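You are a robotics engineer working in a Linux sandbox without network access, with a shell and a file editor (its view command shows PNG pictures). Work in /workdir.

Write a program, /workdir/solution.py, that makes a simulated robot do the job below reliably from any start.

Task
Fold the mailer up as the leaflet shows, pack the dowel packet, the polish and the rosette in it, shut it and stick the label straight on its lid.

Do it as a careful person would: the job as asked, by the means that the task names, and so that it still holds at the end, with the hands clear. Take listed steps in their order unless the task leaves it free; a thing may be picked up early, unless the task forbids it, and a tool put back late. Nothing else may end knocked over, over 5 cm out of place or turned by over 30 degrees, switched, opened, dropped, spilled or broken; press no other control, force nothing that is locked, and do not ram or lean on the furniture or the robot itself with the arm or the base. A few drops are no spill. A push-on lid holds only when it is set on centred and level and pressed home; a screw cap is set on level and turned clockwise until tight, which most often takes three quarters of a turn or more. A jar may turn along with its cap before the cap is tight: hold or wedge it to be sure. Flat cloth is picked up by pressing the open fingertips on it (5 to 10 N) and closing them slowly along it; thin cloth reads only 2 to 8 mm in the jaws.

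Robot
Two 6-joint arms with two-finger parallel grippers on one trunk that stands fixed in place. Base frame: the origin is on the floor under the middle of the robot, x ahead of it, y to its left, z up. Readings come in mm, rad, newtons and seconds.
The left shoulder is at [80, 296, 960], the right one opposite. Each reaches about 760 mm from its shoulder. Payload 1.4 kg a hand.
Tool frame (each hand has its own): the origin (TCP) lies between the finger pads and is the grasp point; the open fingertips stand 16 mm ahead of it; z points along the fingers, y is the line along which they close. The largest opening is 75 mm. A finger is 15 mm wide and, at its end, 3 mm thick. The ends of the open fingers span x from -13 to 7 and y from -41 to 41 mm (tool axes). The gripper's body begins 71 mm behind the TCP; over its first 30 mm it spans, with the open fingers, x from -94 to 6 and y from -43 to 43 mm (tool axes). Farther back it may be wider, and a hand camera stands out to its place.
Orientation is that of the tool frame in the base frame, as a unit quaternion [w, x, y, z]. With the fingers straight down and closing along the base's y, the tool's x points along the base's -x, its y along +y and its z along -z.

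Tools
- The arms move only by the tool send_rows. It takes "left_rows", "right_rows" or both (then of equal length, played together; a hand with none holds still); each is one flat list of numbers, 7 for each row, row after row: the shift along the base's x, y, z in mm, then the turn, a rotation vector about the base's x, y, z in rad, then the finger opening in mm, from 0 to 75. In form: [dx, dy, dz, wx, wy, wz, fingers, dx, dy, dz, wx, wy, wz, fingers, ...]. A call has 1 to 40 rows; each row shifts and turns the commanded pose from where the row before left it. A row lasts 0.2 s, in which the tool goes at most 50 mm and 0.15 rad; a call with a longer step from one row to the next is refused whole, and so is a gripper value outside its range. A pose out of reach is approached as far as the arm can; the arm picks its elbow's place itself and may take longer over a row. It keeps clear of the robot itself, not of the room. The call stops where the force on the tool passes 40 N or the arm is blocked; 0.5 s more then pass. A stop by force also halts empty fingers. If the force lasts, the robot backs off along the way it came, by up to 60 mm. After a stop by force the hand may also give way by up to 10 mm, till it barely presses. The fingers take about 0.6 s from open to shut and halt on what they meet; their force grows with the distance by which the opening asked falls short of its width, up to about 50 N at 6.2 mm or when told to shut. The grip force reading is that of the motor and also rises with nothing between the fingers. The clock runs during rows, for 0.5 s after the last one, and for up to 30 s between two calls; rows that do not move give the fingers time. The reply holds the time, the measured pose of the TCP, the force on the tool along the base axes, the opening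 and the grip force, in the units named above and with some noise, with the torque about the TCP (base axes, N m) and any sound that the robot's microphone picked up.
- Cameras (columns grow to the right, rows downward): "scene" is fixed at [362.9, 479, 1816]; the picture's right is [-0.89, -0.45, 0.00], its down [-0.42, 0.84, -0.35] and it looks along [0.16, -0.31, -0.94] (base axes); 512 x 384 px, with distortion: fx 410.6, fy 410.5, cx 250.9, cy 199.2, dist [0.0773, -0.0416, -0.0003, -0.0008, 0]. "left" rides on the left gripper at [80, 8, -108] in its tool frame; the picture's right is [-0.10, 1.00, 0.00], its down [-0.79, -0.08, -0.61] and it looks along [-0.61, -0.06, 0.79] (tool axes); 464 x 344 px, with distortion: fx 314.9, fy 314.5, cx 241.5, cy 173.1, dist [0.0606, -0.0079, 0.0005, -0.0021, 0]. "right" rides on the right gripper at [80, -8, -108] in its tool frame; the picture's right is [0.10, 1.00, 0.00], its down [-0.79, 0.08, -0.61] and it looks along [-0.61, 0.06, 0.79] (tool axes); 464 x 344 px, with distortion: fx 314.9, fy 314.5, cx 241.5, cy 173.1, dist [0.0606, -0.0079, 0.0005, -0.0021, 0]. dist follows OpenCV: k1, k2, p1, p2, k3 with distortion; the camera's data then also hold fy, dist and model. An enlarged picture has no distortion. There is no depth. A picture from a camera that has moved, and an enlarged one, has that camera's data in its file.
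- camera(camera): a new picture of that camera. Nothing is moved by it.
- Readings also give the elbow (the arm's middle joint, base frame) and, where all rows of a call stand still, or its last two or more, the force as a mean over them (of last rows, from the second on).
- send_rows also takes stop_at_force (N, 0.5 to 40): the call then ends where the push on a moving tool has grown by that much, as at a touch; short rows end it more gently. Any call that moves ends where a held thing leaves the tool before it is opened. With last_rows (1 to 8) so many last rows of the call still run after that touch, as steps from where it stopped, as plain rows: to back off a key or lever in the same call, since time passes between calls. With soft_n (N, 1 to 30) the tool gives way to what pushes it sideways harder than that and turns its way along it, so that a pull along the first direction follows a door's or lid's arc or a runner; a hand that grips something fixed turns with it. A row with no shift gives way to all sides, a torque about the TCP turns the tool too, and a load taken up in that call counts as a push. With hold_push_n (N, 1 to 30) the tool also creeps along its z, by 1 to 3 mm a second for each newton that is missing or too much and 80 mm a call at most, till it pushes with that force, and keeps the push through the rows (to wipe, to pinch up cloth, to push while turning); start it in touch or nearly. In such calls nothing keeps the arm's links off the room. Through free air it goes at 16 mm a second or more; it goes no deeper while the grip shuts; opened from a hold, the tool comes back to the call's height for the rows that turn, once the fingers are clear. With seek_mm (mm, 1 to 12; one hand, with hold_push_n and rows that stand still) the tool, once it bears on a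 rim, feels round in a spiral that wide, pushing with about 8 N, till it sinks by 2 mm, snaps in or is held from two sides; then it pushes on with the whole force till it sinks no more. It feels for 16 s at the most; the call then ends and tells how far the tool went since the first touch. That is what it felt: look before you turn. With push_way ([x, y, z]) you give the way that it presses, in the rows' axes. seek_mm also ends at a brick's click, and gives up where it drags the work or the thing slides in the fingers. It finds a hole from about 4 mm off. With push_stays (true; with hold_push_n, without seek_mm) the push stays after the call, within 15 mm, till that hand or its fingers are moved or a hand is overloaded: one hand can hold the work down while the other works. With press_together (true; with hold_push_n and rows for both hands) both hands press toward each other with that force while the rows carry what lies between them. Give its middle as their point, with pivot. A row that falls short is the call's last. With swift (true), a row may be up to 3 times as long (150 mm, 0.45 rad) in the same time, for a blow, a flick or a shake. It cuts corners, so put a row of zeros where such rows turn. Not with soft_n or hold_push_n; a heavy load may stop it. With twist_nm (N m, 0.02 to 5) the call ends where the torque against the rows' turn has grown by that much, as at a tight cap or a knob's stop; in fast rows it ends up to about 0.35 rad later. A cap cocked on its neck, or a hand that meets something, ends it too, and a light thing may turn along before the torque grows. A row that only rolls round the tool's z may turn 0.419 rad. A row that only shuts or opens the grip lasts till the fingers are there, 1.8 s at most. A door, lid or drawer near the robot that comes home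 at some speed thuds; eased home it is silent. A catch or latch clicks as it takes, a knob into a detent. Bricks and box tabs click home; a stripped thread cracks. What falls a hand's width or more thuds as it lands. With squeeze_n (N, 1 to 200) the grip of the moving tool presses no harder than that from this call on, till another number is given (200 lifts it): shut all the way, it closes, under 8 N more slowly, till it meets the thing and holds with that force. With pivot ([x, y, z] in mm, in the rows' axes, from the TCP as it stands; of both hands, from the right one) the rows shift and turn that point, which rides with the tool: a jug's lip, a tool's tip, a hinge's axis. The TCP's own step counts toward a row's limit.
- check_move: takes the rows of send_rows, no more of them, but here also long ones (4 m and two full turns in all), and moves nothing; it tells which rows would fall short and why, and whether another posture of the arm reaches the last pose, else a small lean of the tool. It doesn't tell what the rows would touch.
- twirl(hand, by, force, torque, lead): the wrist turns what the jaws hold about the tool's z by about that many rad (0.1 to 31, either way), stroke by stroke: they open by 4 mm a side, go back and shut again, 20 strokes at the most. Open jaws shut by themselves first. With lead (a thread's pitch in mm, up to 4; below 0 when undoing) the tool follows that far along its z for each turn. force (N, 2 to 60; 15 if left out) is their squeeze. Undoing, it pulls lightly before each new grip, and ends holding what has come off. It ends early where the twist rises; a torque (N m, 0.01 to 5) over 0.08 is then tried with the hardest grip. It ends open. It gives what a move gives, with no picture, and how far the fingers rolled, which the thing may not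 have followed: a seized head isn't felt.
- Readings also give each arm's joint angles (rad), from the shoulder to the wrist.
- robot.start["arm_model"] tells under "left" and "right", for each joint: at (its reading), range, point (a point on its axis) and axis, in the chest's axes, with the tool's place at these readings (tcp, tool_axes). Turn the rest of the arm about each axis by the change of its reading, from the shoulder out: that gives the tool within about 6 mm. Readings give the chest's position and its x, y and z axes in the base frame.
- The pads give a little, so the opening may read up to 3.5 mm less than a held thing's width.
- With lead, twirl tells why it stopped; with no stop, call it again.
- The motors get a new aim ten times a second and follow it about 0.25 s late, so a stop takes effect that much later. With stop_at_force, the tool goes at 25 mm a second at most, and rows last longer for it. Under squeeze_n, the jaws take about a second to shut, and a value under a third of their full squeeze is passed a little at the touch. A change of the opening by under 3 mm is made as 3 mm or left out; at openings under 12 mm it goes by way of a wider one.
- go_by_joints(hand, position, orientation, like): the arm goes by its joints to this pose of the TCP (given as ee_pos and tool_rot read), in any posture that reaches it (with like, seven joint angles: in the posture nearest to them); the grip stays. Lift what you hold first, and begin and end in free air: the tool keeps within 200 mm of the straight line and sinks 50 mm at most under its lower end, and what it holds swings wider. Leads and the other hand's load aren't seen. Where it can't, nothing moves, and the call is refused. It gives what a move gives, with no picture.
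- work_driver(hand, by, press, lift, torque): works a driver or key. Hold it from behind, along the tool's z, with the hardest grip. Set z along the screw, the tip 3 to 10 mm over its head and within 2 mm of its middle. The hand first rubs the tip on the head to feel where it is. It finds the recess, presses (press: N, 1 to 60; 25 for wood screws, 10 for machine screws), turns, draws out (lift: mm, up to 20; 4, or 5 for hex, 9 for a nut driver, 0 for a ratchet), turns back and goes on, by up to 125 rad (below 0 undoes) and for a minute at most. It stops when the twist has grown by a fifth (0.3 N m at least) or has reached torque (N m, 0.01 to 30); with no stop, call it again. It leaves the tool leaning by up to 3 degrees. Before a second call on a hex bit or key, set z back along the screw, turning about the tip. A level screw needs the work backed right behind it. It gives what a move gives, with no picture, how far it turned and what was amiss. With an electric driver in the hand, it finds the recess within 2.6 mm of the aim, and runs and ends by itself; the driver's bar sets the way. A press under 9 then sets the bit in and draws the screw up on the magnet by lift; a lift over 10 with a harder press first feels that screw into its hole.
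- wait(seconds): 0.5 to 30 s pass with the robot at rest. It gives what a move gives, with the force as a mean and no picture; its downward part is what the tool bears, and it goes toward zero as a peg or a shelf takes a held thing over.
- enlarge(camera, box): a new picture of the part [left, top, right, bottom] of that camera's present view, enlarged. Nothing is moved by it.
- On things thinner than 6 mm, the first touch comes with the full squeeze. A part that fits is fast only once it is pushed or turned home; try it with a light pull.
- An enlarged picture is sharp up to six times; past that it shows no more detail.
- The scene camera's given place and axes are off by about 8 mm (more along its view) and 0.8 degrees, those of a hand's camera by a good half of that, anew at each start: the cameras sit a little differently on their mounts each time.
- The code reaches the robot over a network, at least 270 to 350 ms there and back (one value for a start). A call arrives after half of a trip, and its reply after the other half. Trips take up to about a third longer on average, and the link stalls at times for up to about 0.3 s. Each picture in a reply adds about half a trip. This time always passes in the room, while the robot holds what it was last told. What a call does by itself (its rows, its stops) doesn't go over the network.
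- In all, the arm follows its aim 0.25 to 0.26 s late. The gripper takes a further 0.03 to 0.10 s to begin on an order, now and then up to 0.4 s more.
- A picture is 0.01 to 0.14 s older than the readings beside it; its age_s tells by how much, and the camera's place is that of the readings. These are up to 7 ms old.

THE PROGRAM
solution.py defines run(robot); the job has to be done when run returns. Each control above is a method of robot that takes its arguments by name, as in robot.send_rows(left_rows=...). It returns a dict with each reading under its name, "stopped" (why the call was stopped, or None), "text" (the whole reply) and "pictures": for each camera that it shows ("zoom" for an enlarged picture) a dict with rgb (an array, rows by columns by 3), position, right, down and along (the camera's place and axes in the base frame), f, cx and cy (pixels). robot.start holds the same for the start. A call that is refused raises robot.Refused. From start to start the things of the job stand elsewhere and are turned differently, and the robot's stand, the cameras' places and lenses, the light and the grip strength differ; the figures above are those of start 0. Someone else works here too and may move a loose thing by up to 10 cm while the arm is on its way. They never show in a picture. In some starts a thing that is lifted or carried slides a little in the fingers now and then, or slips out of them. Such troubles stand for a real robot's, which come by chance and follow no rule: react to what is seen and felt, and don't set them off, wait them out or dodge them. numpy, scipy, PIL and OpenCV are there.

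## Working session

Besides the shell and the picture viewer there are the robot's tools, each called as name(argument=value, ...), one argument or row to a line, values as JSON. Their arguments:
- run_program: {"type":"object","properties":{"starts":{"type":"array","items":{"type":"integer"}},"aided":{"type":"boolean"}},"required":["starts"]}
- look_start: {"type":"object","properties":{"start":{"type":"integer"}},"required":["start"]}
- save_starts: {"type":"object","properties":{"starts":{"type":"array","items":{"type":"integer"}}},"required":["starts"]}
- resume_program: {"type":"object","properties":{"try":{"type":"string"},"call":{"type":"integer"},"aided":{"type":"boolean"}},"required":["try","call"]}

Start 0 reads:
time: 0.0
left_ee_pos: [314.2, 239.4, 986.7]
left_tool_rot: [0.002, 0.003, 1.0, -0.002]
left_wrist_force: [-0.3, 0.3, -0.6]
left_moment: [0.0, -0.01, -0.02]
left_gripper_width: 75.0
left_grip_force: 0.0
left_joint angles: [0.199, 0.119, 0.0, 1.674, 1.346, 1.567, 0.192]
left_elbow: [109.9, 289.9, 1222.0]
right_ee_pos: [314.3, -106.9, 988.4]
right_tool_rot: [-0.001, -0.008, 1.0, 0.003]
right_wrist_force: [0.5, 0.5, -0.3]
right_moment: [-0.01, -0.01, 0.02]
right_gripper_width: 75.0
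right_grip_force: 0.0
right_joint angles: [0.574, 0.323, 0.0, 1.414, 1.401, 1.566, 0.559]
right_elbow: [147.1, -244.0, 1210.0]
chest position: [-0.1, 0.1, 960.1]
chest axes: [[1.0, -0.0002, 0.0], [0.0002, 1.0, 0.0], [0.0, 0.0, 1.0]]
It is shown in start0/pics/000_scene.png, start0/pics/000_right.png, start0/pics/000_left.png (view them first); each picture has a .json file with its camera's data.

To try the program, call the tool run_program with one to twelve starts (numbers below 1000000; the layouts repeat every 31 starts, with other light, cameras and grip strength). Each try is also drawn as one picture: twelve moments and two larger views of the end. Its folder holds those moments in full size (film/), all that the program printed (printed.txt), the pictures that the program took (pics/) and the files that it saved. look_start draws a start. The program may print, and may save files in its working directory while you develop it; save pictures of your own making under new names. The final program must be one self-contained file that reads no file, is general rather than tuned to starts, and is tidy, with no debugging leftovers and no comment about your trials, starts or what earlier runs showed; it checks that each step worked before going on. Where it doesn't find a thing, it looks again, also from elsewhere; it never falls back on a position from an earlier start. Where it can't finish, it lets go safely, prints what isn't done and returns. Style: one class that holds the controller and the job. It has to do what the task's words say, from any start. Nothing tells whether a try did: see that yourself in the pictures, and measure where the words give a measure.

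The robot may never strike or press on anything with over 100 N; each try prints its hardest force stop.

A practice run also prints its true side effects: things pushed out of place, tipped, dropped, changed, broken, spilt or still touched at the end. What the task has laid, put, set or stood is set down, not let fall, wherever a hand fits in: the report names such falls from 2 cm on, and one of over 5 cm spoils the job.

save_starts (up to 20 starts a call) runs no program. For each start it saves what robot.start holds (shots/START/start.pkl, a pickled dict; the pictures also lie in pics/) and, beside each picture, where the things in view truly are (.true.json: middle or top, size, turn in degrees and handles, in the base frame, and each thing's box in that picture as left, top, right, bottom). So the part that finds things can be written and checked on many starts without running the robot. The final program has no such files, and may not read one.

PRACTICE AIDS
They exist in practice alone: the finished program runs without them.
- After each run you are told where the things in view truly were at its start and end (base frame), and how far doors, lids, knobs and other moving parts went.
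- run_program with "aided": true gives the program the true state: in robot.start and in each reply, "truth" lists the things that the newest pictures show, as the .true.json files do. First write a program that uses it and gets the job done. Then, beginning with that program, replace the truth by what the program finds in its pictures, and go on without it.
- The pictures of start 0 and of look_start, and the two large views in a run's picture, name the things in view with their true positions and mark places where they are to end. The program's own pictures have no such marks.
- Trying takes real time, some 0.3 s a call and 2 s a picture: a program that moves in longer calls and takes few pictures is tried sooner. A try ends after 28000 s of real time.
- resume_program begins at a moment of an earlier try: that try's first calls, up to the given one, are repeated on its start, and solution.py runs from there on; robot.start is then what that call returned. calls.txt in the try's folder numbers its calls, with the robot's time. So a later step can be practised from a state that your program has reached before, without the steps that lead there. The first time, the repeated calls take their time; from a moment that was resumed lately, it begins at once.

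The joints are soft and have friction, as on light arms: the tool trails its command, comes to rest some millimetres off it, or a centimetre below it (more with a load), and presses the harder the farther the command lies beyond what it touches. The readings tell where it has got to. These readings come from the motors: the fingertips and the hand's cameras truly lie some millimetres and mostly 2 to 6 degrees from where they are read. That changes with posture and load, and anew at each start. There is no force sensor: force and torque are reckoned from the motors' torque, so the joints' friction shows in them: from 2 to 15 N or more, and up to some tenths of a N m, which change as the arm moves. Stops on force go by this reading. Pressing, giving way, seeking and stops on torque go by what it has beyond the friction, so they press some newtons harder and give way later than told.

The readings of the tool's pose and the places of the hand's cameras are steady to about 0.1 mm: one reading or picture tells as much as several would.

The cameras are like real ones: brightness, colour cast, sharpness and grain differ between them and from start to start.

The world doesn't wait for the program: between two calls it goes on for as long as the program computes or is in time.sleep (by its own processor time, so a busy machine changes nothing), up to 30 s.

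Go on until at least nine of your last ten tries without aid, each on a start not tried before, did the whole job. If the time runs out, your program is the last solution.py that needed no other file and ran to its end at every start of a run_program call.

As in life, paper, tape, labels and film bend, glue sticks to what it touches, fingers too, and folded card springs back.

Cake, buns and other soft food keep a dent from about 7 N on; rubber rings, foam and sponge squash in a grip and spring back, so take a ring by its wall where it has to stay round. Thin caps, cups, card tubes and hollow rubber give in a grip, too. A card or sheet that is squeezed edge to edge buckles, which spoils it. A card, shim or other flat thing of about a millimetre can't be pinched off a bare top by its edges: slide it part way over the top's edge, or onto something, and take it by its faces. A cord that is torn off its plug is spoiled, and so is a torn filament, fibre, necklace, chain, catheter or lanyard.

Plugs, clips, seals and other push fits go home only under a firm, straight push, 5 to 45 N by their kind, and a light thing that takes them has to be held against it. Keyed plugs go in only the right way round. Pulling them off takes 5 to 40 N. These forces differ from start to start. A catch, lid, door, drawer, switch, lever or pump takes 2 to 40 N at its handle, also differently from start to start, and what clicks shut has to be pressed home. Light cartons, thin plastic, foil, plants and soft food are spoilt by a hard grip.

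```bash
cd /workdir; ls -laR . | head -50; nproc; free -g; python3 -c "import cv2, numpy, scipy; print(cv2.__version__, numpy.__version__, scipy.__version__)"; cat start0/pics/*.json
```

```text
.:
total 16
drwxr-xr-x  4 agent agent 4096 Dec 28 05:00 .
drwxr-xr-x 22 root  root  4096 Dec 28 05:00 ..
drwxr-xr-x  2 agent agent 4096 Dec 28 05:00 pics
drwxr-xr-x  3 agent agent 4096 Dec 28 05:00 start0

./pics:
total 8
drwxr-xr-x 2 agent agent 4096 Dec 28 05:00 .
drwxr-xr-x 4 agent agent 4096 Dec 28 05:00 ..

./start0:
total 12
drwxr-xr-x 3 agent agent 4096 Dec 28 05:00 .
drwxr-xr-x 4 agent agent 4096 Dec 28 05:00 ..
drwxr-xr-x 2 agent agent 4096 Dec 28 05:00 pics

./start0/pics:
total 744
drwxr-xr-x 2 agent agent   4096 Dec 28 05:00 .
drwxr-xr-x 3 agent agent   4096 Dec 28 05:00 ..
-rw-r--r-- 1 agent agent    277 Jan  1  1970 000_left.json
-rw-r--r-- 1 agent agent 220471 Jan  1  1970 000_left.png
-rw-r--r-- 1 agent agent    275 Jan  1  1970 000_right.json
-rw-r--r-- 1 agent agent 235703 Jan  1  1970 000_right.png
-rw-r--r-- 1 agent agent    275 Jan  1  1970 000_scene.json
-rw-r--r-- 1 agent agent 280514 Jan  1  1970 000_scene.png
2
               total        used        free      shared  buff/cache   available
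Mem:               3           0           3           0           0           3
Swap:              0           0           0
4.12.0 2.3.5 1.16.1
{"position": [234.4, 248.9, 1093.6], "right": [0.1041, 0.9946, -0.0027], "down": [0.7846, -0.0805, 0.6147], "along": [0.6112, -0.0661, -0.7887], "f": 314.9, "cx": 241.5, "cy": 173.1, "fy": 314.5, "dist": [0.0606, -0.0079, 0.0005, -0.0021, 0], "model": "radial", "age_s": 0.096}{"position": [234.2, -115.5, 1096.0], "right": [-0.1138, 0.9934, 0.0051], "down": [0.7867, 0.087, 0.6111], "along": [0.6068, 0.0736, -0.7915], "f": 314.9, "cx": 241.5, "cy": 173.1, "fy": 314.5, "dist": [0.0606, -0.0079, 0.0005, -0.0021, 0], "model": "radial", "age_s": 0.082}{"position": [362.9, 479.0, 1816.0], "right": [-0.8931, -0.4498, 0.0], "down": [-0.4219, 0.8377, -0.3468], "along": [0.156, -0.3097, -0.9379], "f": 410.6, "cx": 250.9, "cy": 199.2, "fy": 410.5, "dist": [0.0773, -0.0416, -0.0003, -0.0008, 0], "model": "radial", "age_s": 0.09}
```

View /workdir/start0/pics/000_scene.png

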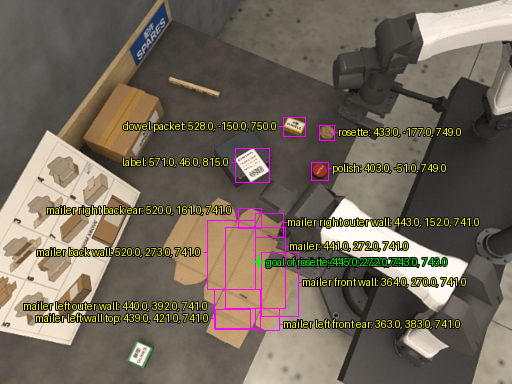

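View /workdir/start0/pics/000_right.png

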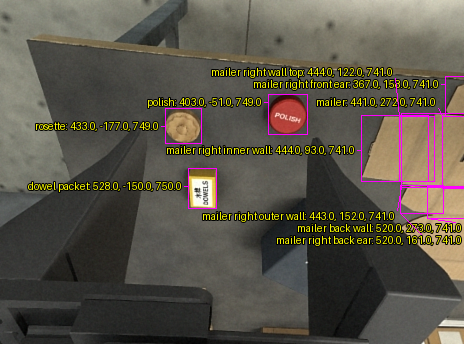

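View /workdir/start0/pics/000_left.png

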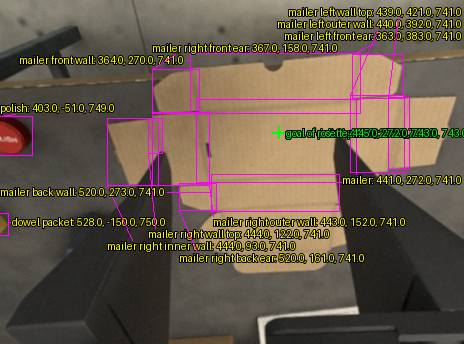

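save_starts(
  starts=[0,1,2,3,4,5,6,7,8,9,10,11,12,13,14,15],
)

```text
shots/0: start.pkl, pics/000_scene.true.json, pics/000_right.true.json, pics/000_left.true.json
shots/1: start.pkl, pics/000_scene.true.json, pics/000_right.true.json, pics/000_left.true.json
shots/2: start.pkl, pics/000_scene.true.json, pics/000_right.true.json, pics/000_left.true.json
shots/3: start.pkl, pics/000_scene.true.json, pics/000_right.true.json, pics/000_left.true.json
shots/4: start.pkl, pics/000_scene.true.json, pics/000_right.true.json, pics/000_left.true.json
shots/5: start.pkl, pics/000_scene.true.json, pics/000_right.true.json, pics/000_left.true.json
shots/6: start.pkl, pics/000_scene.true.json, pics/000_right.true.json, pics/000_left.true.json
shots/7: start.pkl, pics/000_scene.true.json, pics/000_right.true.json, pics/000_left.true.json
shots/8: start.pkl, pics/000_scene.true.json, pics/000_right.true.json, pics/000_left.true.json
shots/9: start.pkl, pics/000_scene.true.json, pics/000_right.true.json, pics/000_left.true.json
shots/10: start.pkl, pics/000_scene.true.json, pics/000_right.true.json, pics/000_left.true.json
shots/11: start.pkl, pics/000_scene.true.json, pics/000_right.true.json, pics/000_left.true.json
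shots/12: start.pkl, pics/000_scene.true.json, pics/000_right.true.json, pics/000_left.true.json
shots/13: start.pkl, pics/000_scene.true.json, pics/000_right.true.json, pics/000_left.true.json
shots/14: start.pkl, pics/000_scene.true.json, pics/000_right.true.json, pics/000_left.true.json
shots/15: start.pkl, pics/000_scene.true.json, pics/000_right.true.json, pics/000_left.true.json
```

```bash
cd /workdir; ls -R shots/0; cat shots/0/pics/000_scene.true.json; python3 -c "
import pickle
d=pickle.load(open('shots/0/start.pkl','rb'))
for k,v in d.items():
    if k=='pictures':
        for c,p in v.items(): print(c,{a:(b if a!='rgb' else b.shape) for a,b in p.items()})
    else: print(k,v)
"
```

```text
shots/0:
pics
start.pkl

shots/0/pics:
000_left.json
000_left.png
000_left.true.json
000_right.json
000_right.png
000_right.true.json
000_scene.json
000_scene.png
000_scene.true.json
{"time_s": 0.0, "things": [{"name": "mailer", "centre": [441.0, 272.0, 741.0], "size": [186.0, 103.0, 3.0], "yaw": -89.0, "tilt": 0, "foot_top_z": [740.0, 743.0], "box": [225, 227, 285, 308]}, {"name": "dowel packet", "centre": [528.0, -150.0, 750.0], "size": [56.0, 36.0, 20.0], "yaw": -178.0, "tilt": 0, "foot_top_z": [740.0, 760.0], "box": [283, 117, 305, 136]}, {"name": "mailer inside", "top": [445.0, 272.0, 743.0], "size": [142.0, 76.0], "yaw": -89.0}, {"name": "polish", "centre": [403.0, -51.0, 749.0], "size": [45.0, 45.0, 18.0], "yaw": 80.0, "tilt": 0, "foot_top_z": [740.0, 758.0], "box": [311, 162, 328, 180]}, {"name": "rosette", "centre": [433.0, -177.0, 749.0], "size": [42.0, 42.0, 18.0], "yaw": 154.0, "tilt": 0, "foot_top_z": [740.0, 758.0], "box": [319, 125, 334, 140]}, {"name": "label", "centre": [571.0, 46.0, 815.0], "size": [60.0, 80.0, 0.0], "yaw": -120.0, "tilt": 0, "foot_top_z":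 [815.0, 816.0], "box": [235, 148, 269, 182]}, {"name": "mailer front wall", "centre": [364.0, 270.0, 741.0], "moves": "turns", "axis": [-0.02, 1.0, 0.0], "pivot": [390.0, 271.0, 741.0], "now": 0.0, "shut_open": [90.0, 0.0], "box": [261, 252, 298, 316]}, {"name": "mailer right front ear", "centre": [367.0, 158.0, 741.0], "handles": [[371.0, 141.0, 741.0]], "moves": "turns", "axis": [-1.0, -0.02, 0.0], "pivot": [364.0, 181.0, 741.0], "now": -0.0, "shut_open": [90.0, 0.0]}, {"name": "mailer left front ear", "centre": [363.0, 383.0, 741.0], "handles": [[367.0, 400.0, 741.0]], "moves": "turns", "axis": [1.0, 0.02, 0.0], "pivot": [361.0, 360.0, 741.0], "now": -0.0, "shut_open": [90.0, 0.0], "box": [255, 308, 279, 330]}, {"name": "mailer right outer wall", "centre": [443.0, 152.0, 741.0], "moves": "turns", "axis": [-1.0, -0.02, 0.0], "pivot": [443.0, 178.0, 741.0], "now": -0.0, "shut_open": [90.0, 0.0], "box": [255, 213, 283, 237]}, {"name": "mailer right wall top", "centre": [444.0, 122.0, 741.0], "moves": "turns", "axis": [-1.0, -0.02, 0.0], "pivot": [444.0, 125.0, 741.0], "now": 0.0, "shut_open": [90.0, 0.0]}, {"name": "mailer left outer wall", "centre": [440.0, 392.0, 741.0], "moves": "turns", "axis": [1.0, 0.02, 0.0], "pivot": [440.0, 365.0, 741.0], "now": -0.0, "shut_open": [90.0, 0.0], "box": [214, 289, 260, 328]}, {"name": "mailer right inner wall", "centre": [444.0, 93.0, 741.0], "handles": [[444.0, 74.0, 741.0]], "moves": "turns", "axis": [-1.0, -0.02, 0.0], "pivot": [444.0, 119.0, 741.0], "now": 0.0, "shut_open": [90.0, 0.0]}, {"name": "mailer back wall", "centre": [520.0, 273.0, 741.0], "moves": "turns", "axis": [0.02, -1.0, 0.0], "pivot": [493.0, 272.0, 741.0], "now": -0.0, "shut_open": [90.0, 0.0], "box": [207, 220, 255, 289]}, {"name": "mailer left wall top", "centre":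 [439.0, 421.0, 741.0], "moves": "turns", "axis": [1.0, 0.02, 0.0], "pivot": [439.0, 418.0, 741.0], "now": -0.0, "shut_open": [90.0, 0.0], "box": [215, 309, 250, 329]}, {"name": "mailer right back ear", "centre": [520.0, 161.0, 741.0], "handles": [[516.0, 143.0, 741.0]], "moves": "turns", "axis": [-1.0, -0.02, 0.0], "pivot": [522.0, 183.0, 741.0], "now": 0.0, "shut_open": [90.0, 0.0], "box": [238, 208, 261, 228]}]}stopped None
text time: 0.0
left_ee_pos: [314.2, 239.4, 986.7]
left_tool_rot: [0.002, 0.003, 1.0, -0.002]
left_wrist_force: [-0.3, 0.3, -0.6]
left_moment: [0.0, -0.01, -0.02]
left_gripper_width: 75.0
left_grip_force: 0.0
left_joint angles: [0.199, 0.119, 0.0, 1.674, 1.346, 1.567, 0.192]
left_elbow: [109.9, 289.9, 1222.0]
right_ee_pos: [314.3, -106.9, 988.4]
right_tool_rot: [-0.001, -0.008, 1.0, 0.003]
right_wrist_force: [0.5, 0.5, -0.3]
right_moment: [-0.01, -0.01, 0.02]
right_gripper_width: 75.0
right_grip_force: 0.0
right_joint angles: [0.574, 0.323, 0.0, 1.414, 1.401, 1.566, 0.559]
right_elbow: [147.1, -244.0, 1210.0]
chest position: [-0.1, 0.1, 960.1]
chest axes: [[1.0, -0.0002, 0.0], [0.0002, 1.0, 0.0], [0.0, 0.0, 1.0]]
time 0.0
left_ee_pos [314.2, 239.4, 986.7]
left_tool_rot [0.002, 0.003, 1.0, -0.002]
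left_wrist_force [-0.3, 0.3, -0.6]
left_moment [0.0, -0.01, -0.02]
left_gripper_width 75.0
left_grip_force 0.0
left_joint angles [0.199, 0.119, 0.0, 1.674, 1.346, 1.567, 0.192]
left_elbow [109.9, 289.9, 1222.0]
right_ee_pos [314.3, -106.9, 988.4]
right_tool_rot [-0.001, -0.008, 1.0, 0.003]
right_wrist_force [0.5, 0.5, -0.3]
right_moment [-0.01, -0.01, 0.02]
right_gripper_width 75.0
right_grip_force 0.0
right_joint angles [0.574, 0.323, 0.0, 1.414, 1.401, 1.566, 0.559]
right_elbow [147.1, -244.0, 1210.0]
chest position [-0.1, 0.1, 960.1]
chest axes [[1.0, -0.0002, 0.0], [0.0002, 1.0, 0.0], [0.0, 0.0, 1.0]]
scene {'position': array([ 362.9,  479. , 1816. ]), 'right': array([-0.8931, -0.4498,  0.    ]), 'down': array([-0.4219,  0.8377, -0.3468]), 'along': array([ 0.156 , -0.3097, -0.9379]), 'f': 410.6, 'cx': 250.9, 'cy': 199.2, 'fy': 410.5, 'dist': array([ 0.0773, -0.0416, -0.0003, -0.0008,  0.    ]), 'model': 'radial', 'age_s': 0.09, 'rgb': (384, 512, 3)}
right {'position': array([ 234.2, -115.5, 1096. ]), 'right': array([-0.1138,  0.9934,  0.0051]), 'down': array([0.7867, 0.087 , 0.6111]), 'along': array([ 0.6068,  0.0736, -0.7915]), 'f': 314.9, 'cx': 241.5, 'cy': 173.1, 'fy': 314.5, 'dist': array([ 0.0606, -0.0079,  0.0005, -0.0021,  0.    ]), 'model': 'radial', 'age_s': 0.082, 'rgb': (344, 464, 3)}
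left {'position': array([ 234.4,  248.9, 1093.6]), 'right': array([ 0.1041,  0.9946, -0.0027]), 'down': array([ 0.7846, -0.0805,  0.6147]), 'along': array([ 0.6112, -0.0661, -0.7887]), 'f': 314.9, 'cx': 241.5, 'cy': 173.1, 'fy': 314.5, 'dist': array([ 0.0606, -0.0079,  0.0005, -0.0021,  0.    ]), 'model': 'radial', 'age_s': 0.096, 'rgb': (344, 464, 3)}
arm_model {'left': {'at': [0.19949, 0.11798, 0.0, 1.67377, 1.34582, 1.56783, 0.19251], 'range': [[-2.58309, 3.01942], [-1.53589, 2.05949], [0.0, 0.0], [0.03491, 3.05433], [-1.53589, 1.53589], [0.03491, 3.10669], [-2.05949, 2.05949]], 'point': [[60.0, 300.0, -40.9], [79.6, 296.0, 0.0], [79.6, 296.0, 0.0], [110.1, 289.8, 262.2], [357.3, 239.9, 267.0], [396.3, 232.0, 193.2], [357.7, 239.7, 157.7]], 'axis': [[0.0, 0.0, -1.0], [0.1982, 0.9802, 0.0], [0.0, 0.0, 0.0], [0.1982, 0.9802, 0.0], [0.1982, 0.9802, 0.0], [0.9802, -0.1982, 0.004], [-0.0033, 0.0037, 1.0]], 'slides': [False, False, False, False, False, False, False], 'tcp': [314.1, 239.5, 26.6], 'tool_axes': [[-1.0, 0.007, -0.0034], [0.007, 1.0, -0.0037], [0.0033, -0.0037, -1.0]]}, 'right': {'at': [0.57439, 0.32376, 0.0, 1.41459, 1.40202, 1.56608, 0.55833], 'range': [[-2.58309, 3.01942], [-1.53589, 2.05949], [0.0, 0.0], [0.03491, 3.05433], [-1.53589, 1.53589], [0.03491, 3.10669], [-2.05949, 2.05949]], 'point': [[60.0, -300.0, -40.9], [76.8, -289.1, 0.0], [76.8, -289.1, 0.0], [147.3, -243.5, 250.3], [358.5, -106.8, 268.6], [391.7, -85.3, 194.7], [358.5, -106.6, 159.3]], 'axis': [[0.0, 0.0, 1.0], [-0.5434, 0.8395, 0.0], [0.0, 0.0, 0.0], [-0.5434, 0.8395, 0.0], [-0.5434, 0.8395, 0.0], [-0.8395, -0.5434, -0.0012], [-0.0015, 0.0046, -1.0]], 'slides': [False, False, False, False, False, False, False], 'tcp': [314.3, -106.7, 28.4], 'tool_axes': [[-0.9999, -0.0162, 0.0014], [-0.0162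, 0.9999, 0.0046], [-0.0015, 0.0046, -1.0]]}}
```

```bash
cd /workdir; python3 -c "
import cv2,numpy as np
ims=[cv2.imread(f'shots/{i}/pics/000_scene.png') for i in range(16)]
print([i.shape for i in ims])
for k in range(2):
    rows=[np.hstack(ims[k*8+j*3:k*8+j*3+3]+[np.zeros_like(ims[0])]*0) if j<2 else np.hstack(ims[k*8+6:k*8+8]+[np.zeros_like(ims[0])]) for j in range(3)]
    cv2.imwrite(f'pics/m{k}.png',np.vstack(rows))
"
```

```text
[(384, 512, 3), (384, 512, 3), (384, 512, 3), (384, 512, 3), (384, 512, 3), (384, 512, 3), (384, 512, 3), (384, 512, 3), (384, 512, 3), (384, 512, 3), (384, 512, 3), (384, 512, 3), (384, 512, 3), (384, 512, 3), (384, 512, 3), (384, 512, 3)]
```

View /workdir/pics/m0.png

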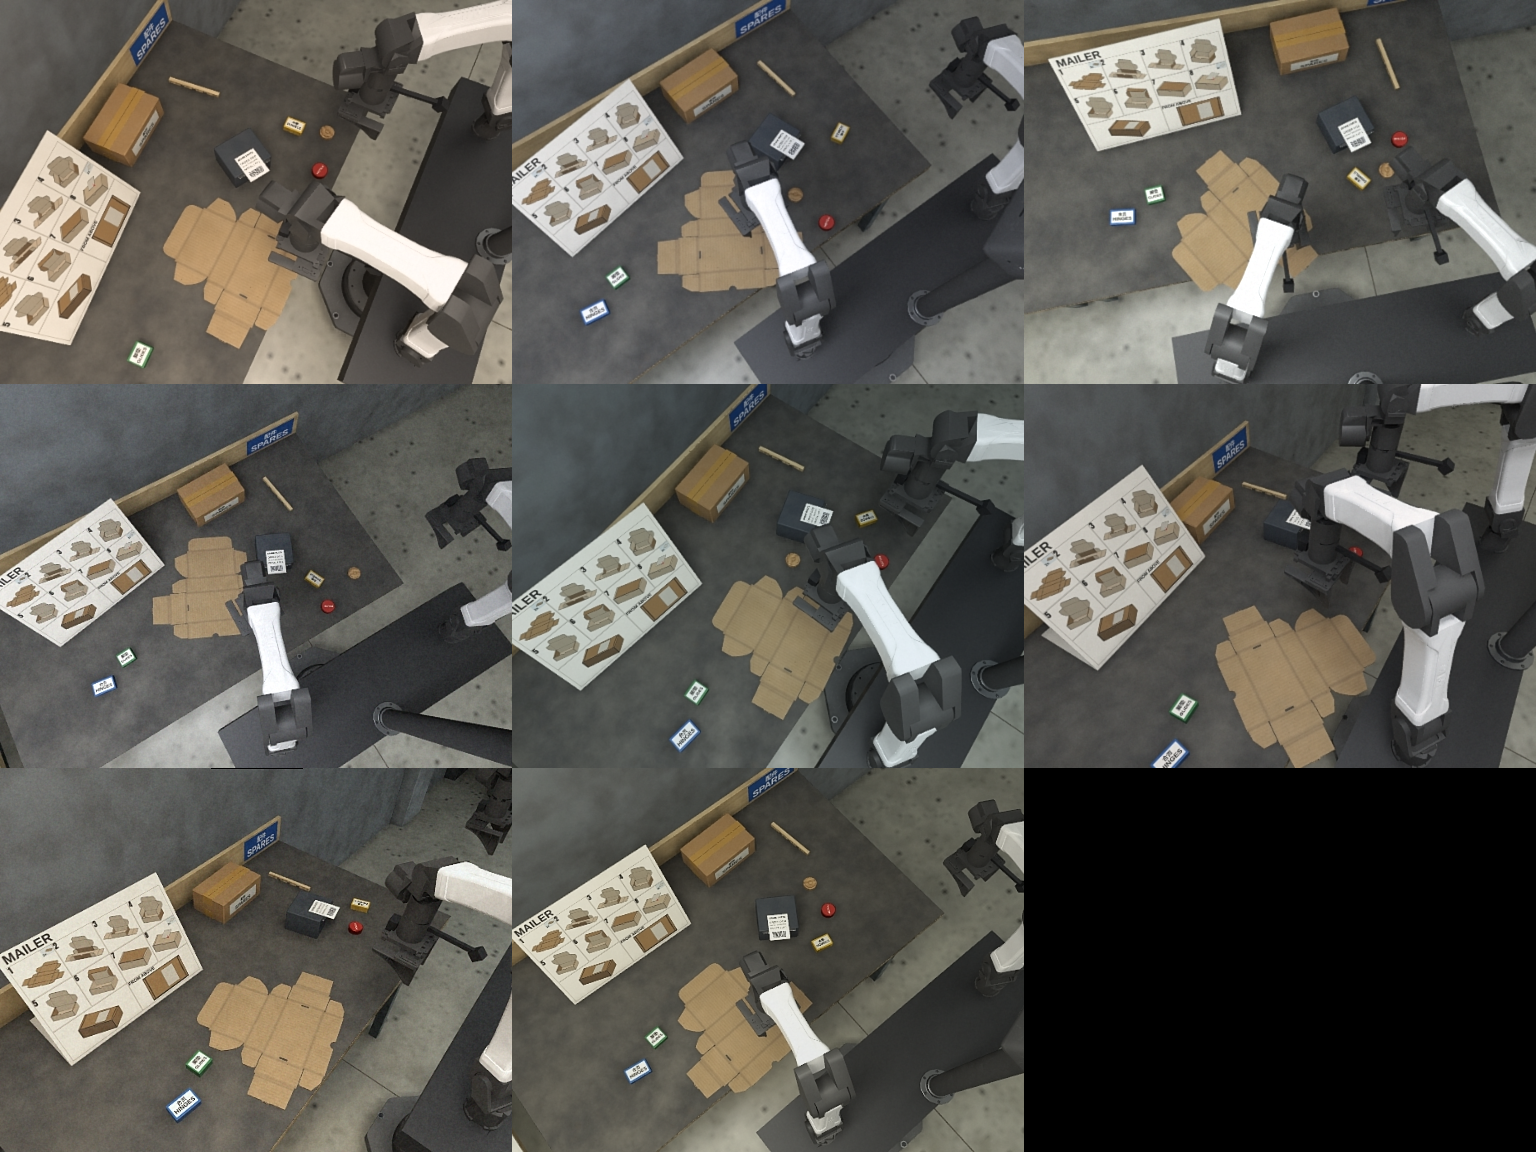

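View /workdir/pics/m1.png

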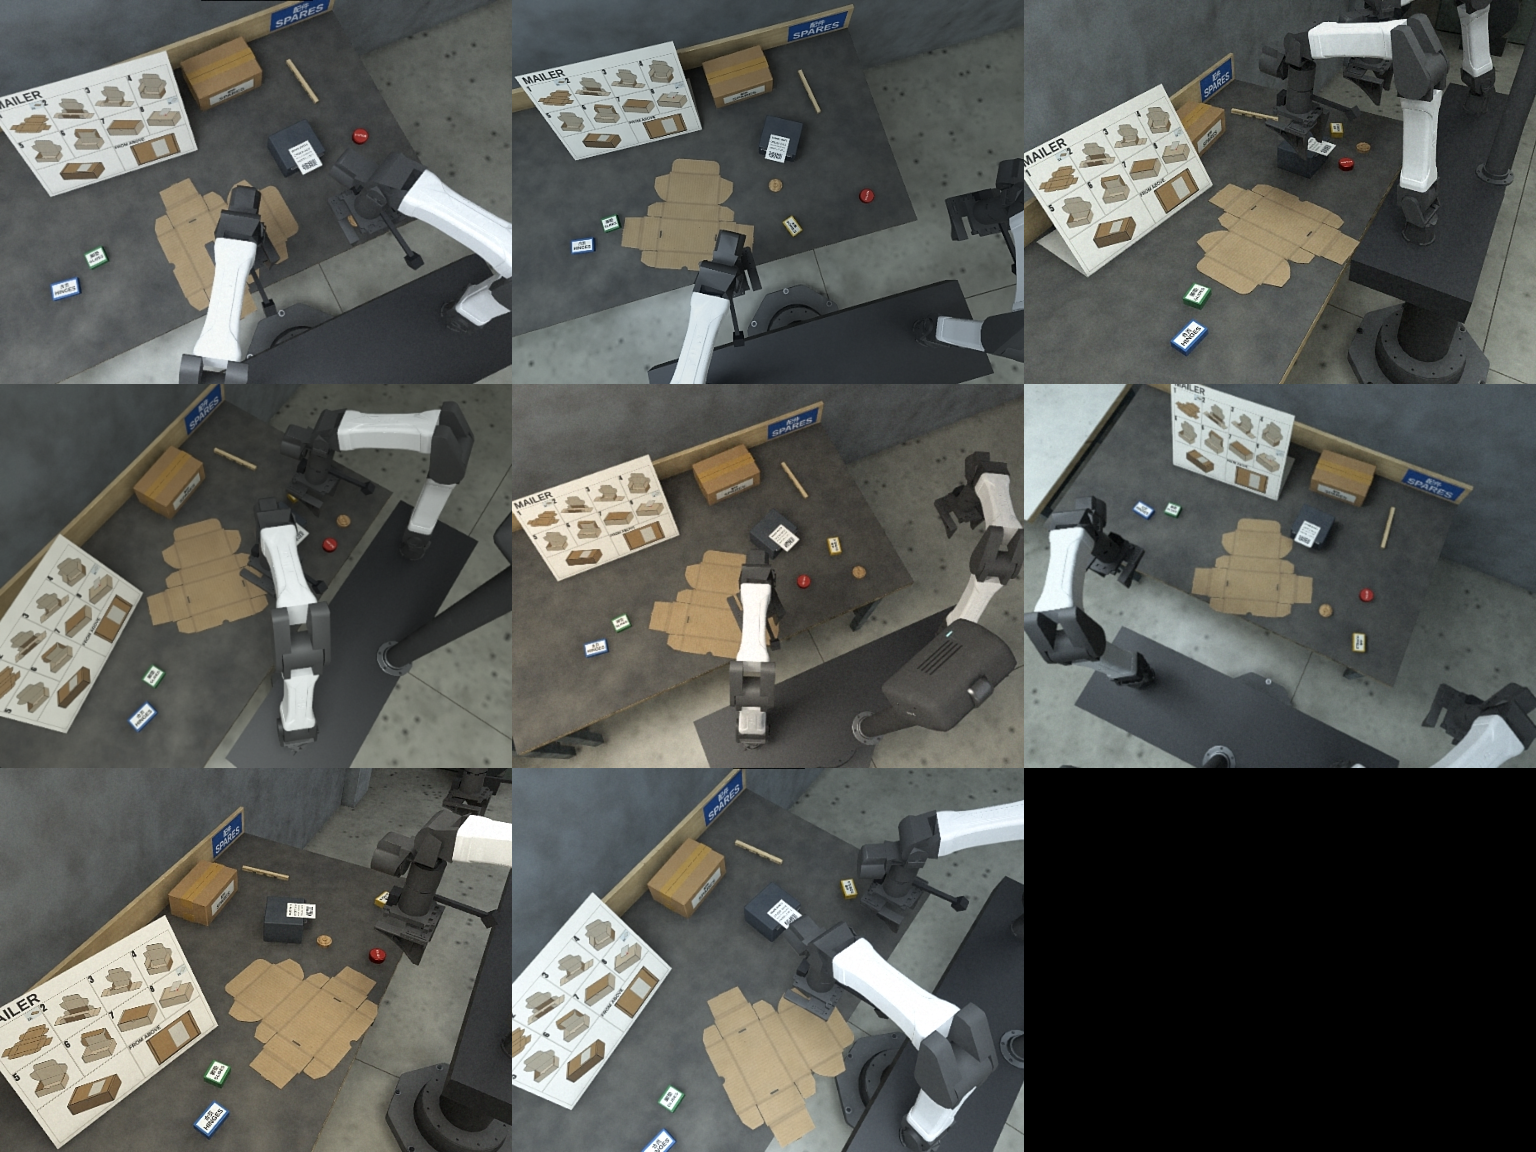

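save_starts(
  starts=[16,17,18,19,20,21,22,23,24,25,26,27,28,29,30],
)

```text
shots/16: start.pkl, pics/000_scene.true.json, pics/000_right.true.json, pics/000_left.true.json
shots/17: start.pkl, pics/000_scene.true.json, pics/000_right.true.json, pics/000_left.true.json
shots/18: start.pkl, pics/000_scene.true.json, pics/000_right.true.json, pics/000_left.true.json
shots/19: start.pkl, pics/000_scene.true.json, pics/000_right.true.json, pics/000_left.true.json
shots/20: start.pkl, pics/000_scene.true.json, pics/000_right.true.json, pics/000_left.true.json
shots/21: start.pkl, pics/000_scene.true.json, pics/000_right.true.json, pics/000_left.true.json
shots/22: start.pkl, pics/000_scene.true.json, pics/000_right.true.json, pics/000_left.true.json
shots/23: start.pkl, pics/000_scene.true.json, pics/000_right.true.json, pics/000_left.true.json
shots/24: start.pkl, pics/000_scene.true.json, pics/000_right.true.json, pics/000_left.true.json
shots/25: start.pkl, pics/000_scene.true.json, pics/000_right.true.json, pics/000_left.true.json
shots/26: start.pkl, pics/000_scene.true.json, pics/000_right.true.json, pics/000_left.true.json
shots/27: start.pkl, pics/000_scene.true.json, pics/000_right.true.json, pics/000_left.true.json
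shots/28: start.pkl, pics/000_scene.true.json, pics/000_right.true.json, pics/000_left.true.json
shots/29: start.pkl, pics/000_scene.true.json, pics/000_right.true.json, pics/000_left.true.json
shots/30: start.pkl, pics/000_scene.true.json, pics/000_right.true.json, pics/000_left.true.json
```

```bash
cd /workdir; cat > solution.py <<'E'
import numpy as np
def run(robot):
    r=robot.enlarge(camera="scene", box=[20,15,220,165])
    for b in ([30,35,115,100],[90,25,175,90],[140,20,225,85],[50,80,135,145],[110,65,195,130],[150,60,235,125]):
        r=robot.enlarge(camera="scene", box=b)
    print(r['text'])
    print({k:(v if k!='rgb' else v.shape) for k,v in r['pictures']['zoom'].items()})
    import json
    print(json.dumps(r.get('truth')))
E
```

```text
(no output)
```

run_program(
  starts=[2],
  aided=true,
)

```text
start 2: the program ran to its end; ended at 3 s after 7 calls; force stops 0; side effects: none; picture: runs/003_start2/film.png
truly, at the start (base frame, mm): mailer middle [449.0, 173.0, 741.0], turned 31.0 degrees; dowel packet middle [486.0, -127.0, 750.0], turned 36.0 degrees; mailer inside top [447.0, 177.0, 743.0], turned 31.0 degrees; polish middle [577.0, -267.0, 749.0], turned -97.0 degrees; rosette middle [497.0, -211.0, 749.0], turned 157.0 degrees; label middle [596.0, -130.0, 815.0], turned -75.0 degrees; mailer left wall top middle [321.0, 96.0, 741.0], turned to -0.0 degrees (shut 90.0, open 0.0); mailer left back ear middle [314.0, 181.0, 741.0], turned to 0.0 degrees (shut 90.0, open 0.0); mailer left outer wall middle [347.0, 111.0, 741.0], turned to -0.0 degrees (shut 90.0, open 0.0); mailer left inner wall middle [296.0, 81.0, 741.0], turned to -0.0 degrees (shut 90.0, open 0.0); mailer left front ear middle [393.0, 50.0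, 741.0], turned to -0.0 degrees (shut 90.0, open 0.0); mailer left lid wing middle [282.0, 254.0, 741.0], turned to 0.0 degrees (shut 90.0, open 0.0); mailer back wall middle [409.0, 240.0, 741.0], turned to -0.0 degrees (shut 90.0, open 0.0); mailer lid middle [369.0, 305.0, 741.0], turned to -0.0 degrees (shut 90.0, open 0.0); mailer front wall middle [490.0, 107.0, 741.0], turned to 0.0 degrees (shut 90.0, open 0.0); mailer tuck flap middle [331.0, 368.0, 741.0], turned to -0.0 degrees (shut 90.0, open 0.0)
truly, at the end (base frame, mm): mailer middle [449.0, 173.0, 741.0], turned 31.0 degrees; dowel packet middle [486.0, -127.0, 750.0], turned 36.0 degrees; mailer inside top [447.0, 177.0, 743.0], turned 31.0 degrees; polish middle [577.0, -267.0, 749.0], turned -97.0 degrees; rosette middle [497.0, -211.0, 749.0], turned 157.0 degrees; label middle [596.0, -130.0, 815.0], turned -75.0 degrees; mailer left wall top middle [321.0, 96.0, 741.0], turned to -0.0 degrees (shut 90.0, open 0.0); mailer left back ear middle [314.0, 181.0, 741.0], turned to 0.0 degrees (shut 90.0, open 0.0); mailer left outer wall middle [347.0, 111.0, 741.0], turned to -0.0 degrees (shut 90.0, open 0.0); mailer left inner wall middle [296.0, 81.0, 741.0], turned to -0.0 degrees (shut 90.0, open 0.0); mailer left front ear middle [393.0, 50.0, 741.0], turned to -0.0 degrees (shut 90.0, open 0.0); mailer left lid wing middle [282.0, 254.0, 741.0], turned to 0.0 degrees (shut 90.0, open 0.0); mailer back wall middle [409.0, 240.0, 741.0], turned to -0.0 degrees (shut 90.0, open 0.0); mailer lid middle [369.0, 305.0, 741.0], turned to -0.0 degrees (shut 90.0, open 0.0); mailer front wall middle [490.0, 107.0, 741.0], turned to 0.0 degrees (shut 90.0, open 0.0); mailer tuck flap middle [331.0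, 368.0, 741.0], turned to -0.0 degrees (shut 90.0, open 0.0)
truly, parts that move: mailer left wall top turns from 90 (shut) to 0 (open) degrees: -0 at the start, -0 to -0 on the way, -0 at the end; mailer left back ear turns from 90 (shut) to 0 (open) degrees: 0 at the start, 0 to 0 on the way, 0 at the end; mailer left outer wall turns from 90 (shut) to 0 (open) degrees: -0 at the start, -0 to -0 on the way, -0 at the end; mailer left inner wall turns from 90 (shut) to 0 (open) degrees: -0 at the start, -0 to -0 on the way, -0 at the end; mailer left front ear turns from 90 (shut) to 0 (open) degrees: -0 at the start, -0 to -0 on the way, -0 at the end; mailer left lid wing turns from 90 (shut) to 0 (open) degrees: 0 at the start, 0 to 0 on the way, 0 at the end; mailer back wall turns from 90 (shut) to 0 (open) degrees: -0 at the start, -0 to -0 on the way, -0 at the end; mailer lid turns from 90 (shut) to 0 (open) degrees: -0 at the start, -0 to -0 on the way, -0 at the end
.0]}, {"name": "mailer inside", "top": [447.0, 177.0, 743.0], "size": [142.0, 76.0], "yaw": 31.0}, {"name": "polish", "centre": [577.0, -267.0, 749.0], "size": [45.0, 45.0, 18.0], "yaw": -97.0, "tilt": 0, "foot_top_z": [740.0, 758.0]}, {"name": "rosette", "centre": [497.0, -211.0, 749.0], "size": [42.0, 42.0, 18.0], "yaw": 157.0, "tilt": 0, "foot_top_z": [740.0, 758.0]}, {"name": "label", "centre": [596.0, -130.0, 815.0], "size": [60.0, 80.0, 0.0], "yaw": -75.0, "tilt": 0, "foot_top_z": [815.0, 816.0]}, {"name": "mailer left wall top", "centre": [321.0, 96.0, 741.0], "moves": "turns", "axis": [-0.52, 0.85, 0.0], "pivot": [324.0, 97.0, 741.0], "now": -0.0, "shut_open": [90.0, 0.0]}, {"name": "mailer left back ear", "centre": [314.0, 181.0, 741.0], "handles": [[301.0, 168.0, 741.0]], "moves": "turns",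 "axis": [-0.52, 0.85, 0.0], "pivot": [332.0, 194.0, 741.0], "now": 0.0, "shut_open": [90.0, 0.0]}, {"name": "mailer left outer wall", "centre": [347.0, 111.0, 741.0], "moves": "turns", "axis": [-0.52, 0.85, 0.0], "pivot": [370.0, 125.0, 741.0], "now": -0.0, "shut_open": [90.0, 0.0]}, {"name": "mailer left inner wall", "centre": [296.0, 81.0, 741.0], "handles": [[281.0, 71.0, 741.0]], "moves": "turns", "axis": [-0.52, 0.85, 0.0], "pivot": [318.0, 94.0, 741.0], "now": -0.0, "shut_open": [90.0, 0.0]}, {"name": "mailer left front ear", "centre": [393.0, 50.0, 741.0], "handles": [[377.0, 44.0, 741.0]], "moves": "turns", "axis": [-0.52, 0.85, 0.0], "pivot": [413.0, 59.0, 741.0], "now": -0.0, "shut_open": [90.0, 0.0]}, {"name": "mailer left lid wing", "centre": [282.0, 254.0, 741.0], "handles": [[262.0, 254.0, 741.0]], "moves": "turns", "axis": [-0.52, 0.85, 0.0], "pivot": [300.0, 261.0, 741.0], "now": 0.0, "shut_open": [90.0, 0.0]}, {"name": "mailer back wall", "centre": [409.0, 240.0, 741.0], "moves": "turns", "axis": [0.85, 0.52, 0.0], "pivot": [423.0, 217.0, 741.0], "now": -0.0, "shut_open": [90.0, 0.0]}, {"name": "mailer lid", "centre": [369.0, 305.0, 741.0], "moves": "turns", "axis": [0.85, 0.52, 0.0], "pivot": [395.0, 263.0, 741.0], "now": -0.0, "shut_open": [90.0, 0.0]}, {"name": "mailer front wall", "centre": [490.0, 107.0, 741.0], "moves": "turns", "axis": [-0.85, -0.52, 0.0], "pivot": [476.0, 129.0, 741.0], "now": 0.0, "shut_open": [90.0, 0.0]}, {"name": "mailer tuck flap", "centre": [331.0, 368.0, 741.0], "handles": [[324.0, 380.0, 741.0]], "moves": "turns", "axis": [0.85, 0.52, 0.0], "pivot": [343.0, 348.0, 741.0], "now": -0.0, "shut_open": [90.0, 0.0]}]
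```

```bash
cd /workdir; ls -R runs/003_start2; cat runs/003_start2/calls.txt; head -c 1500 runs/003_start2/printed.txt; python3 -c "
import json,glob
for i in range(31):
    T={}
    for c in ('scene','left','right'):
        for t in json.load(open(f'shots/{i}/pics/000_{c}.true.json'))['things']: T[t['name']]=t
    def s(n):
        t=T.get(n)
        return '-' if not t else f\"{t['centre'][:2]} {t['yaw']}\"
    print(i,T.get('mailer',{}).get('size'),T.get('mailer',{}).get('centre'),T.get('mailer inside',{}).get('yaw'),'|D',s('dowel packet'),'|P',s('polish'),'|R',s('rosette'),'|L',s('label'), T.get('label',{}).get('centre',[0,0,0])[2])
"
```

```text
runs/003_start2:
calls.txt
film
film.png
pics
printed.txt
solution.py

runs/003_start2/film:
00_0s.png
01_0s.png
02_0s.png
03_0s.png
04_0s.png
05_0s.png
06_3s.png
07_3s.png
08_3s.png
09_3s.png
10_3s.png
11_3s.png

runs/003_start2/pics:
000_left.json
000_left.png
000_right.json
000_right.png
000_scene.json
000_scene.png
001_zoom.json
001_zoom.png
002_zoom.json
002_zoom.png
003_zoom.json
003_zoom.png
004_zoom.json
004_zoom.png
005_zoom.json
005_zoom.png
006_zoom.json
006_zoom.png
007_zoom.json
007_zoom.png
1 0.2 s enlarge
2 0.6 s enlarge
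3 1.1 s enlarge
4 1.5 s enlarge
5 2.0 s enlarge
6 2.4 s enlarge
7 2.9 s enlarge
5.95 times; it has an f, cx and cy of its own
{'position': array([ 164.1,  189. , 2162.5]), 'right': array([-0.199, -0.98 ,  0.   ]), 'down': array([-0.9544,  0.1938, -0.2269]), 'along': array([ 0.2224, -0.0452, -0.9739]), 'f': 3113.4, 'cx': 601.3, 'cy': 823.4, 'age_s': 0.04, 'rgb': (384, 512, 3)}
[{"name": "mailer", "centre": [449.0, 173.0, 741.0], "size": [186.0, 103.0, 3.0], "yaw": 31.0, "tilt": 0, "foot_top_z": [740.0, 743.0]}, {"name": "dowel packet", "centre": [486.0, -127.0, 750.0], "size": [56.0, 36.0, 20.0], "yaw": 36.0, "tilt": 0, "foot_top_z": [740.0, 760.0]}, {"name": "mailer inside", "top": [447.0, 177.0, 743.0], "size": [142.0, 76.0], "yaw": 31.0}, {"name": "polish", "centre": [577.0, -267.0, 749.0], "size": [45.0, 45.0, 18.0], "yaw": -97.0, "tilt": 0, "foot_top_z": [740.0, 758.0]}, {"name": "rosette", "centre": [497.0, -211.0, 749.0], "size": [42.0, 42.0, 18.0], "yaw": 157.0, "tilt": 0, "foot_top_z": [740.0, 758.0]}, {"name": "label", "centre": [596.0, -130.0, 815.0], "size": [60.0, 80.0, 0.0], "yaw": -75.0, "tilt": 0, "foot_top_z": [815.0, 816.0]}, {"name": "mailer left wall top", "centre": [321.0, 96.0, 741.0], "moves": "turns", "axis": [-0.52, 0.85, 0.0], "pivot": [324.0, 97.0, 741.0], "now": -0.0, "shut_open": [90.0, 0.0]}, {"name": "mailer left back ear", "centre": [314.0, 181.0, 741.0], "handles": [[301.0, 168.0, 741.0]], "moves": "turns", "axis": [-0.52, 0.85, 0.0], "pivot": [332.0, 194.0, 741.0], "now": 0.0, "shut_open": [90.0, 0.0]}, {"name": "mailer l0 [186.0, 103.0, 3.0] [441.0, 272.0, 741.0] -89.0 |D [528.0, -150.0] -178.0 |P [403.0, -51.0] 80.0 |R [433.0, -177.0] 154.0 |L [571.0, 46.0] -120.0 815.0
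1 [186.0, 103.0, 3.0] [379.0, 299.0, 741.0] -122.0 |D [489.0, -181.0] 116.0 |P [289.0, 29.0] 120.0 |R [411.0, 48.0] 44.0 |L [530.0, -8.0] -70.0 815.0
2 [186.0, 103.0, 3.0] [449.0, 173.0, 741.0] 31.0 |D [486.0, -127.0] 36.0 |P [577.0, -267.0] -97.0 |R [497.0, -211.0] 157.0 |L [596.0, -130.0] -75.0 815.0
3 [186.0, 103.0, 3.0] [510.0, 268.0, 741.0] -115.0 |D [416.0, -77.0] 24.0 |P [312.0, -64.0] 60.0 |R [365.0, -210.0] 78.0 |L [520.0, 20.0] -115.0 815.0
4 [186.0, 103.0, 3.0] [358.0, 164.0, 741.0] -81.0 |D [423.0, -262.0] -123.0 |P [312.0, -166.0] 142.0 |R [521.0, -19.0] 99.0 |L [533.0, -146.0] -72.0 815.0
5 [186.0, 103.0, 3.0] [376.0, 270.0, 741.0] 148.0 |D [448.0, -356.0] -155.0 |P [374.0, -182.0] -64.0 |R [472.0, -220.0] -156.0 |L [546.0, -169.0] -84.0 815.0
6 [186.0, 103.0, 3.0] [479.0, 314.0, 741.0] -74.0 |D [600.0, -232.0] 17.0 |P [555.0, -124.0] -49.0 |R [458.0, -257.0] -39.0 |L [646.0, -66.0] -76.0 815.0
7 [186.0, 103.0, 3.0] [377.0, 279.0, 741.0] -87.0 |D [465.0, -73.0] -103.0 |P [536.0, -162.0] 150.0 |R [645.0, -182.0] -112.0 |L [571.0, 14.0] -123.0 815.0
8 [186.0, 103.0, 3.0] [457.0, 168.0, 741.0] -176.0 |D [451.0, -295.0] 147.0 |P [580.0, -364.0] 58.0 |R [368.0, -238.0] 17.0 |L [565.0, -171.0] -86.0 815.0
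9 [186.0, 103.0, 3.0] [497.0, 270.0, 741.0] -110.0 |D [436.0, -54.0] -161.0 |P [465.0, -309.0] -31.0 |R [579.0, -40.0] -16.0 |L [675.0, -72.0] -120.0 815.0
10 [186.0, 103.0, 3.0] [402.0, 280.0, 741.0] -7.0 |D [433.0, -173.0] -64.0 |P [339.0, -17.0] 37.0 |R [326.0, -126.0] -133.0 |L [412.0, 25.0] -93.0 815.0
11 [186.0, 103.0, 3.0] [466.0, 89.0, 741.0] -127.0 |D [456.0, -343.0] -110.0 |P [267.0, -242.0] -14.0 |R [278.0, -345.0] 148.0 |L [375.0, -181.0] -98.0 815.0
12 [186.0, 103.0, 3.0] [434.0, 270.0, 741.0] -122.0 |D [520.0, -202.0] -15.0 |P [445.0, -51.0] 147.0 |R [403.0, -236.0] -21.0 |L [590.0, -43.0] -66.0 815.0
13 [186.0, 103.0, 3.0] [466.0, 158.0, 741.0] -70.0 |D [433.0, -241.0] -160.0 |P [593.0, -209.0] 19.0 |R [488.0, -105.0] 6.0 |L [689.0, 54.0] -92.0 815.0
14 [186.0, 103.0, 3.0] [464.0, 343.0, 741.0] -102.0 |D [465.0, -183.0] 74.0 |P [407.0, 65.0] 117.0 |R [558.0, 75.0] 116.0 |L [643.0, 60.0] -67.0 815.0
15 [186.0, 103.0, 3.0] [434.0, 345.0, 741.0] 154.0 |D [508.0, -231.0] -44.0 |P [417.0, -259.0] -72.0 |R [415.0, 15.0] 112.0 |L [596.0, -12.0] -98.0 815.0
16 [186.0, 103.0, 3.0] [445.0, 209.0, 741.0] -136.0 |D [304.0, -257.0] 88.0 |P [306.0, -358.0] 91.0 |R [253.0, -99.0] -52.0 |L [340.0, -133.0] -62.0 815.0
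17 [186.0, 103.0, 3.0] [521.0, 286.0, 741.0] -86.0 |D [459.0, -54.0] -103.0 |P [529.0, -101.0] -114.0 |R [648.0, -33.0] -156.0 |L [745.0, -17.0] -58.0 815.0
18 [186.0, 103.0, 3.0] [450.0, 153.0, 741.0] -80.0 |D [656.0, -238.0] 42.0 |P [384.0, -311.0] 140.0 |R [382.0, -111.0] -137.0 |L [477.0, -132.0] -77.0 815.0
19 [186.0, 103.0, 3.0] [458.0, 162.0, 741.0] -101.0 |D [496.0, -379.0] 12.0 |P [410.0, -307.0] 78.0 |R [542.0, -204.0] -162.0 |L [528.0, -49.0] -128.0 815.0
20 [186.0, 103.0, 3.0] [453.0, 93.0, 741.0] -108.0 |D [427.0, -198.0] 113.0 |P [323.0, -365.0] -75.0 |R [418.0, -281.0] 3.0 |L [587.0, -159.0] -59.0 815.0
21 [186.0, 103.0, 3.0] [497.0, 197.0, 741.0] -72.0 |D [525.0, -164.0] 3.0 |P [439.0, -222.0] 148.0 |R [471.0, -72.0] 51.0 |L [624.0, -73.0] -81.0 815.0
22 [186.0, 103.0, 3.0] [505.0, 170.0, 741.0] 159.0 |D [417.0, -260.0] 87.0 |P [374.0, -143.0] 79.0 |R [642.0, -25.0] 0.0 |L [562.0, -177.0] -99.0 815.0
23 [186.0, 103.0, 3.0] [414.0, 219.0, 741.0] -105.0 |D [478.0, -183.0] -29.0 |P [430.0, -56.0] 54.0 |R [337.0, -178.0] 22.0 |L [542.0, -36.0] -106.0 815.0
24 [186.0, 103.0, 3.0] [480.0, 202.0, 741.0] -92.0 |D [597.0, -274.0] -106.0 |P [470.0, -72.0] 85.0 |R [588.0, -77.0] 90.0 |L [727.0, -40.0] -75.0 815.0
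25 [186.0, 103.0, 3.0] [488.0, 314.0, 741.0] None |D [350.0, -192.0] 176.0 |P [409.0, -105.0] -122.0 |R [372.0, -21.0] -79.0 |L [558.0, 12.0] -122.0 815.0
26 [186.0, 103.0, 3.0] [460.0, 131.0, 741.0] -45.0 |D [472.0, -109.0] 81.0 |P [390.0, -149.0] 88.0 |R [388.0, -258.0] -92.0 |L [576.0, -131.0] -60.0 815.0
27 [186.0, 103.0, 3.0] [386.0, 337.0, 741.0] -83.0 |D [474.0, -159.0] 149.0 |P [300.0, 80.0] 156.0 |R [367.0, -98.0] 99.0 |L [497.0, 44.0] -64.0 815.0
28 [186.0, 103.0, 3.0] [395.0, 268.0, 741.0] -82.0 |D [395.0, -216.0] -124.0 |P [432.0, -56.0] -132.0 |R [511.0, 61.0] -125.0 |L [633.0, 67.0] -63.0 815.0
29 [186.0, 103.0, 3.0] [415.0, 227.0, 741.0] -104.0 |D [345.0, -182.0] -23.0 |P [383.0, -37.0] 154.0 |R [463.0, -198.0] 46.0 |L [503.0, -4.0] -106.0 815.0
30 [186.0, 103.0, 3.0] [463.0, 231.0, 741.0] -93.0 |D [432.0, -64.0] -99.0 |P [417.0, -188.0] -38.0 |R [528.0, -118.0] -170.0 |L [577.0, 14.0] -89.0 815.0
```

```bash
cd /workdir; python3 -c "
import cv2,numpy as np
ims=[cv2.imread(f'runs/003_start2/pics/00{i}_zoom.png') for i in range(2,8)]
print([i.shape for i in ims])
ims=[cv2.resize(i,(640,480),interpolation=cv2.INTER_CUBIC) for i in ims]
cv2.imwrite('pics/leaf.png',np.vstack([np.hstack(ims[:3]),np.hstack(ims[3:])]))
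"
```

```text
[(384, 512, 3), (384, 512, 3), (384, 512, 3), (384, 512, 3), (384, 512, 3), (384, 512, 3)]
```

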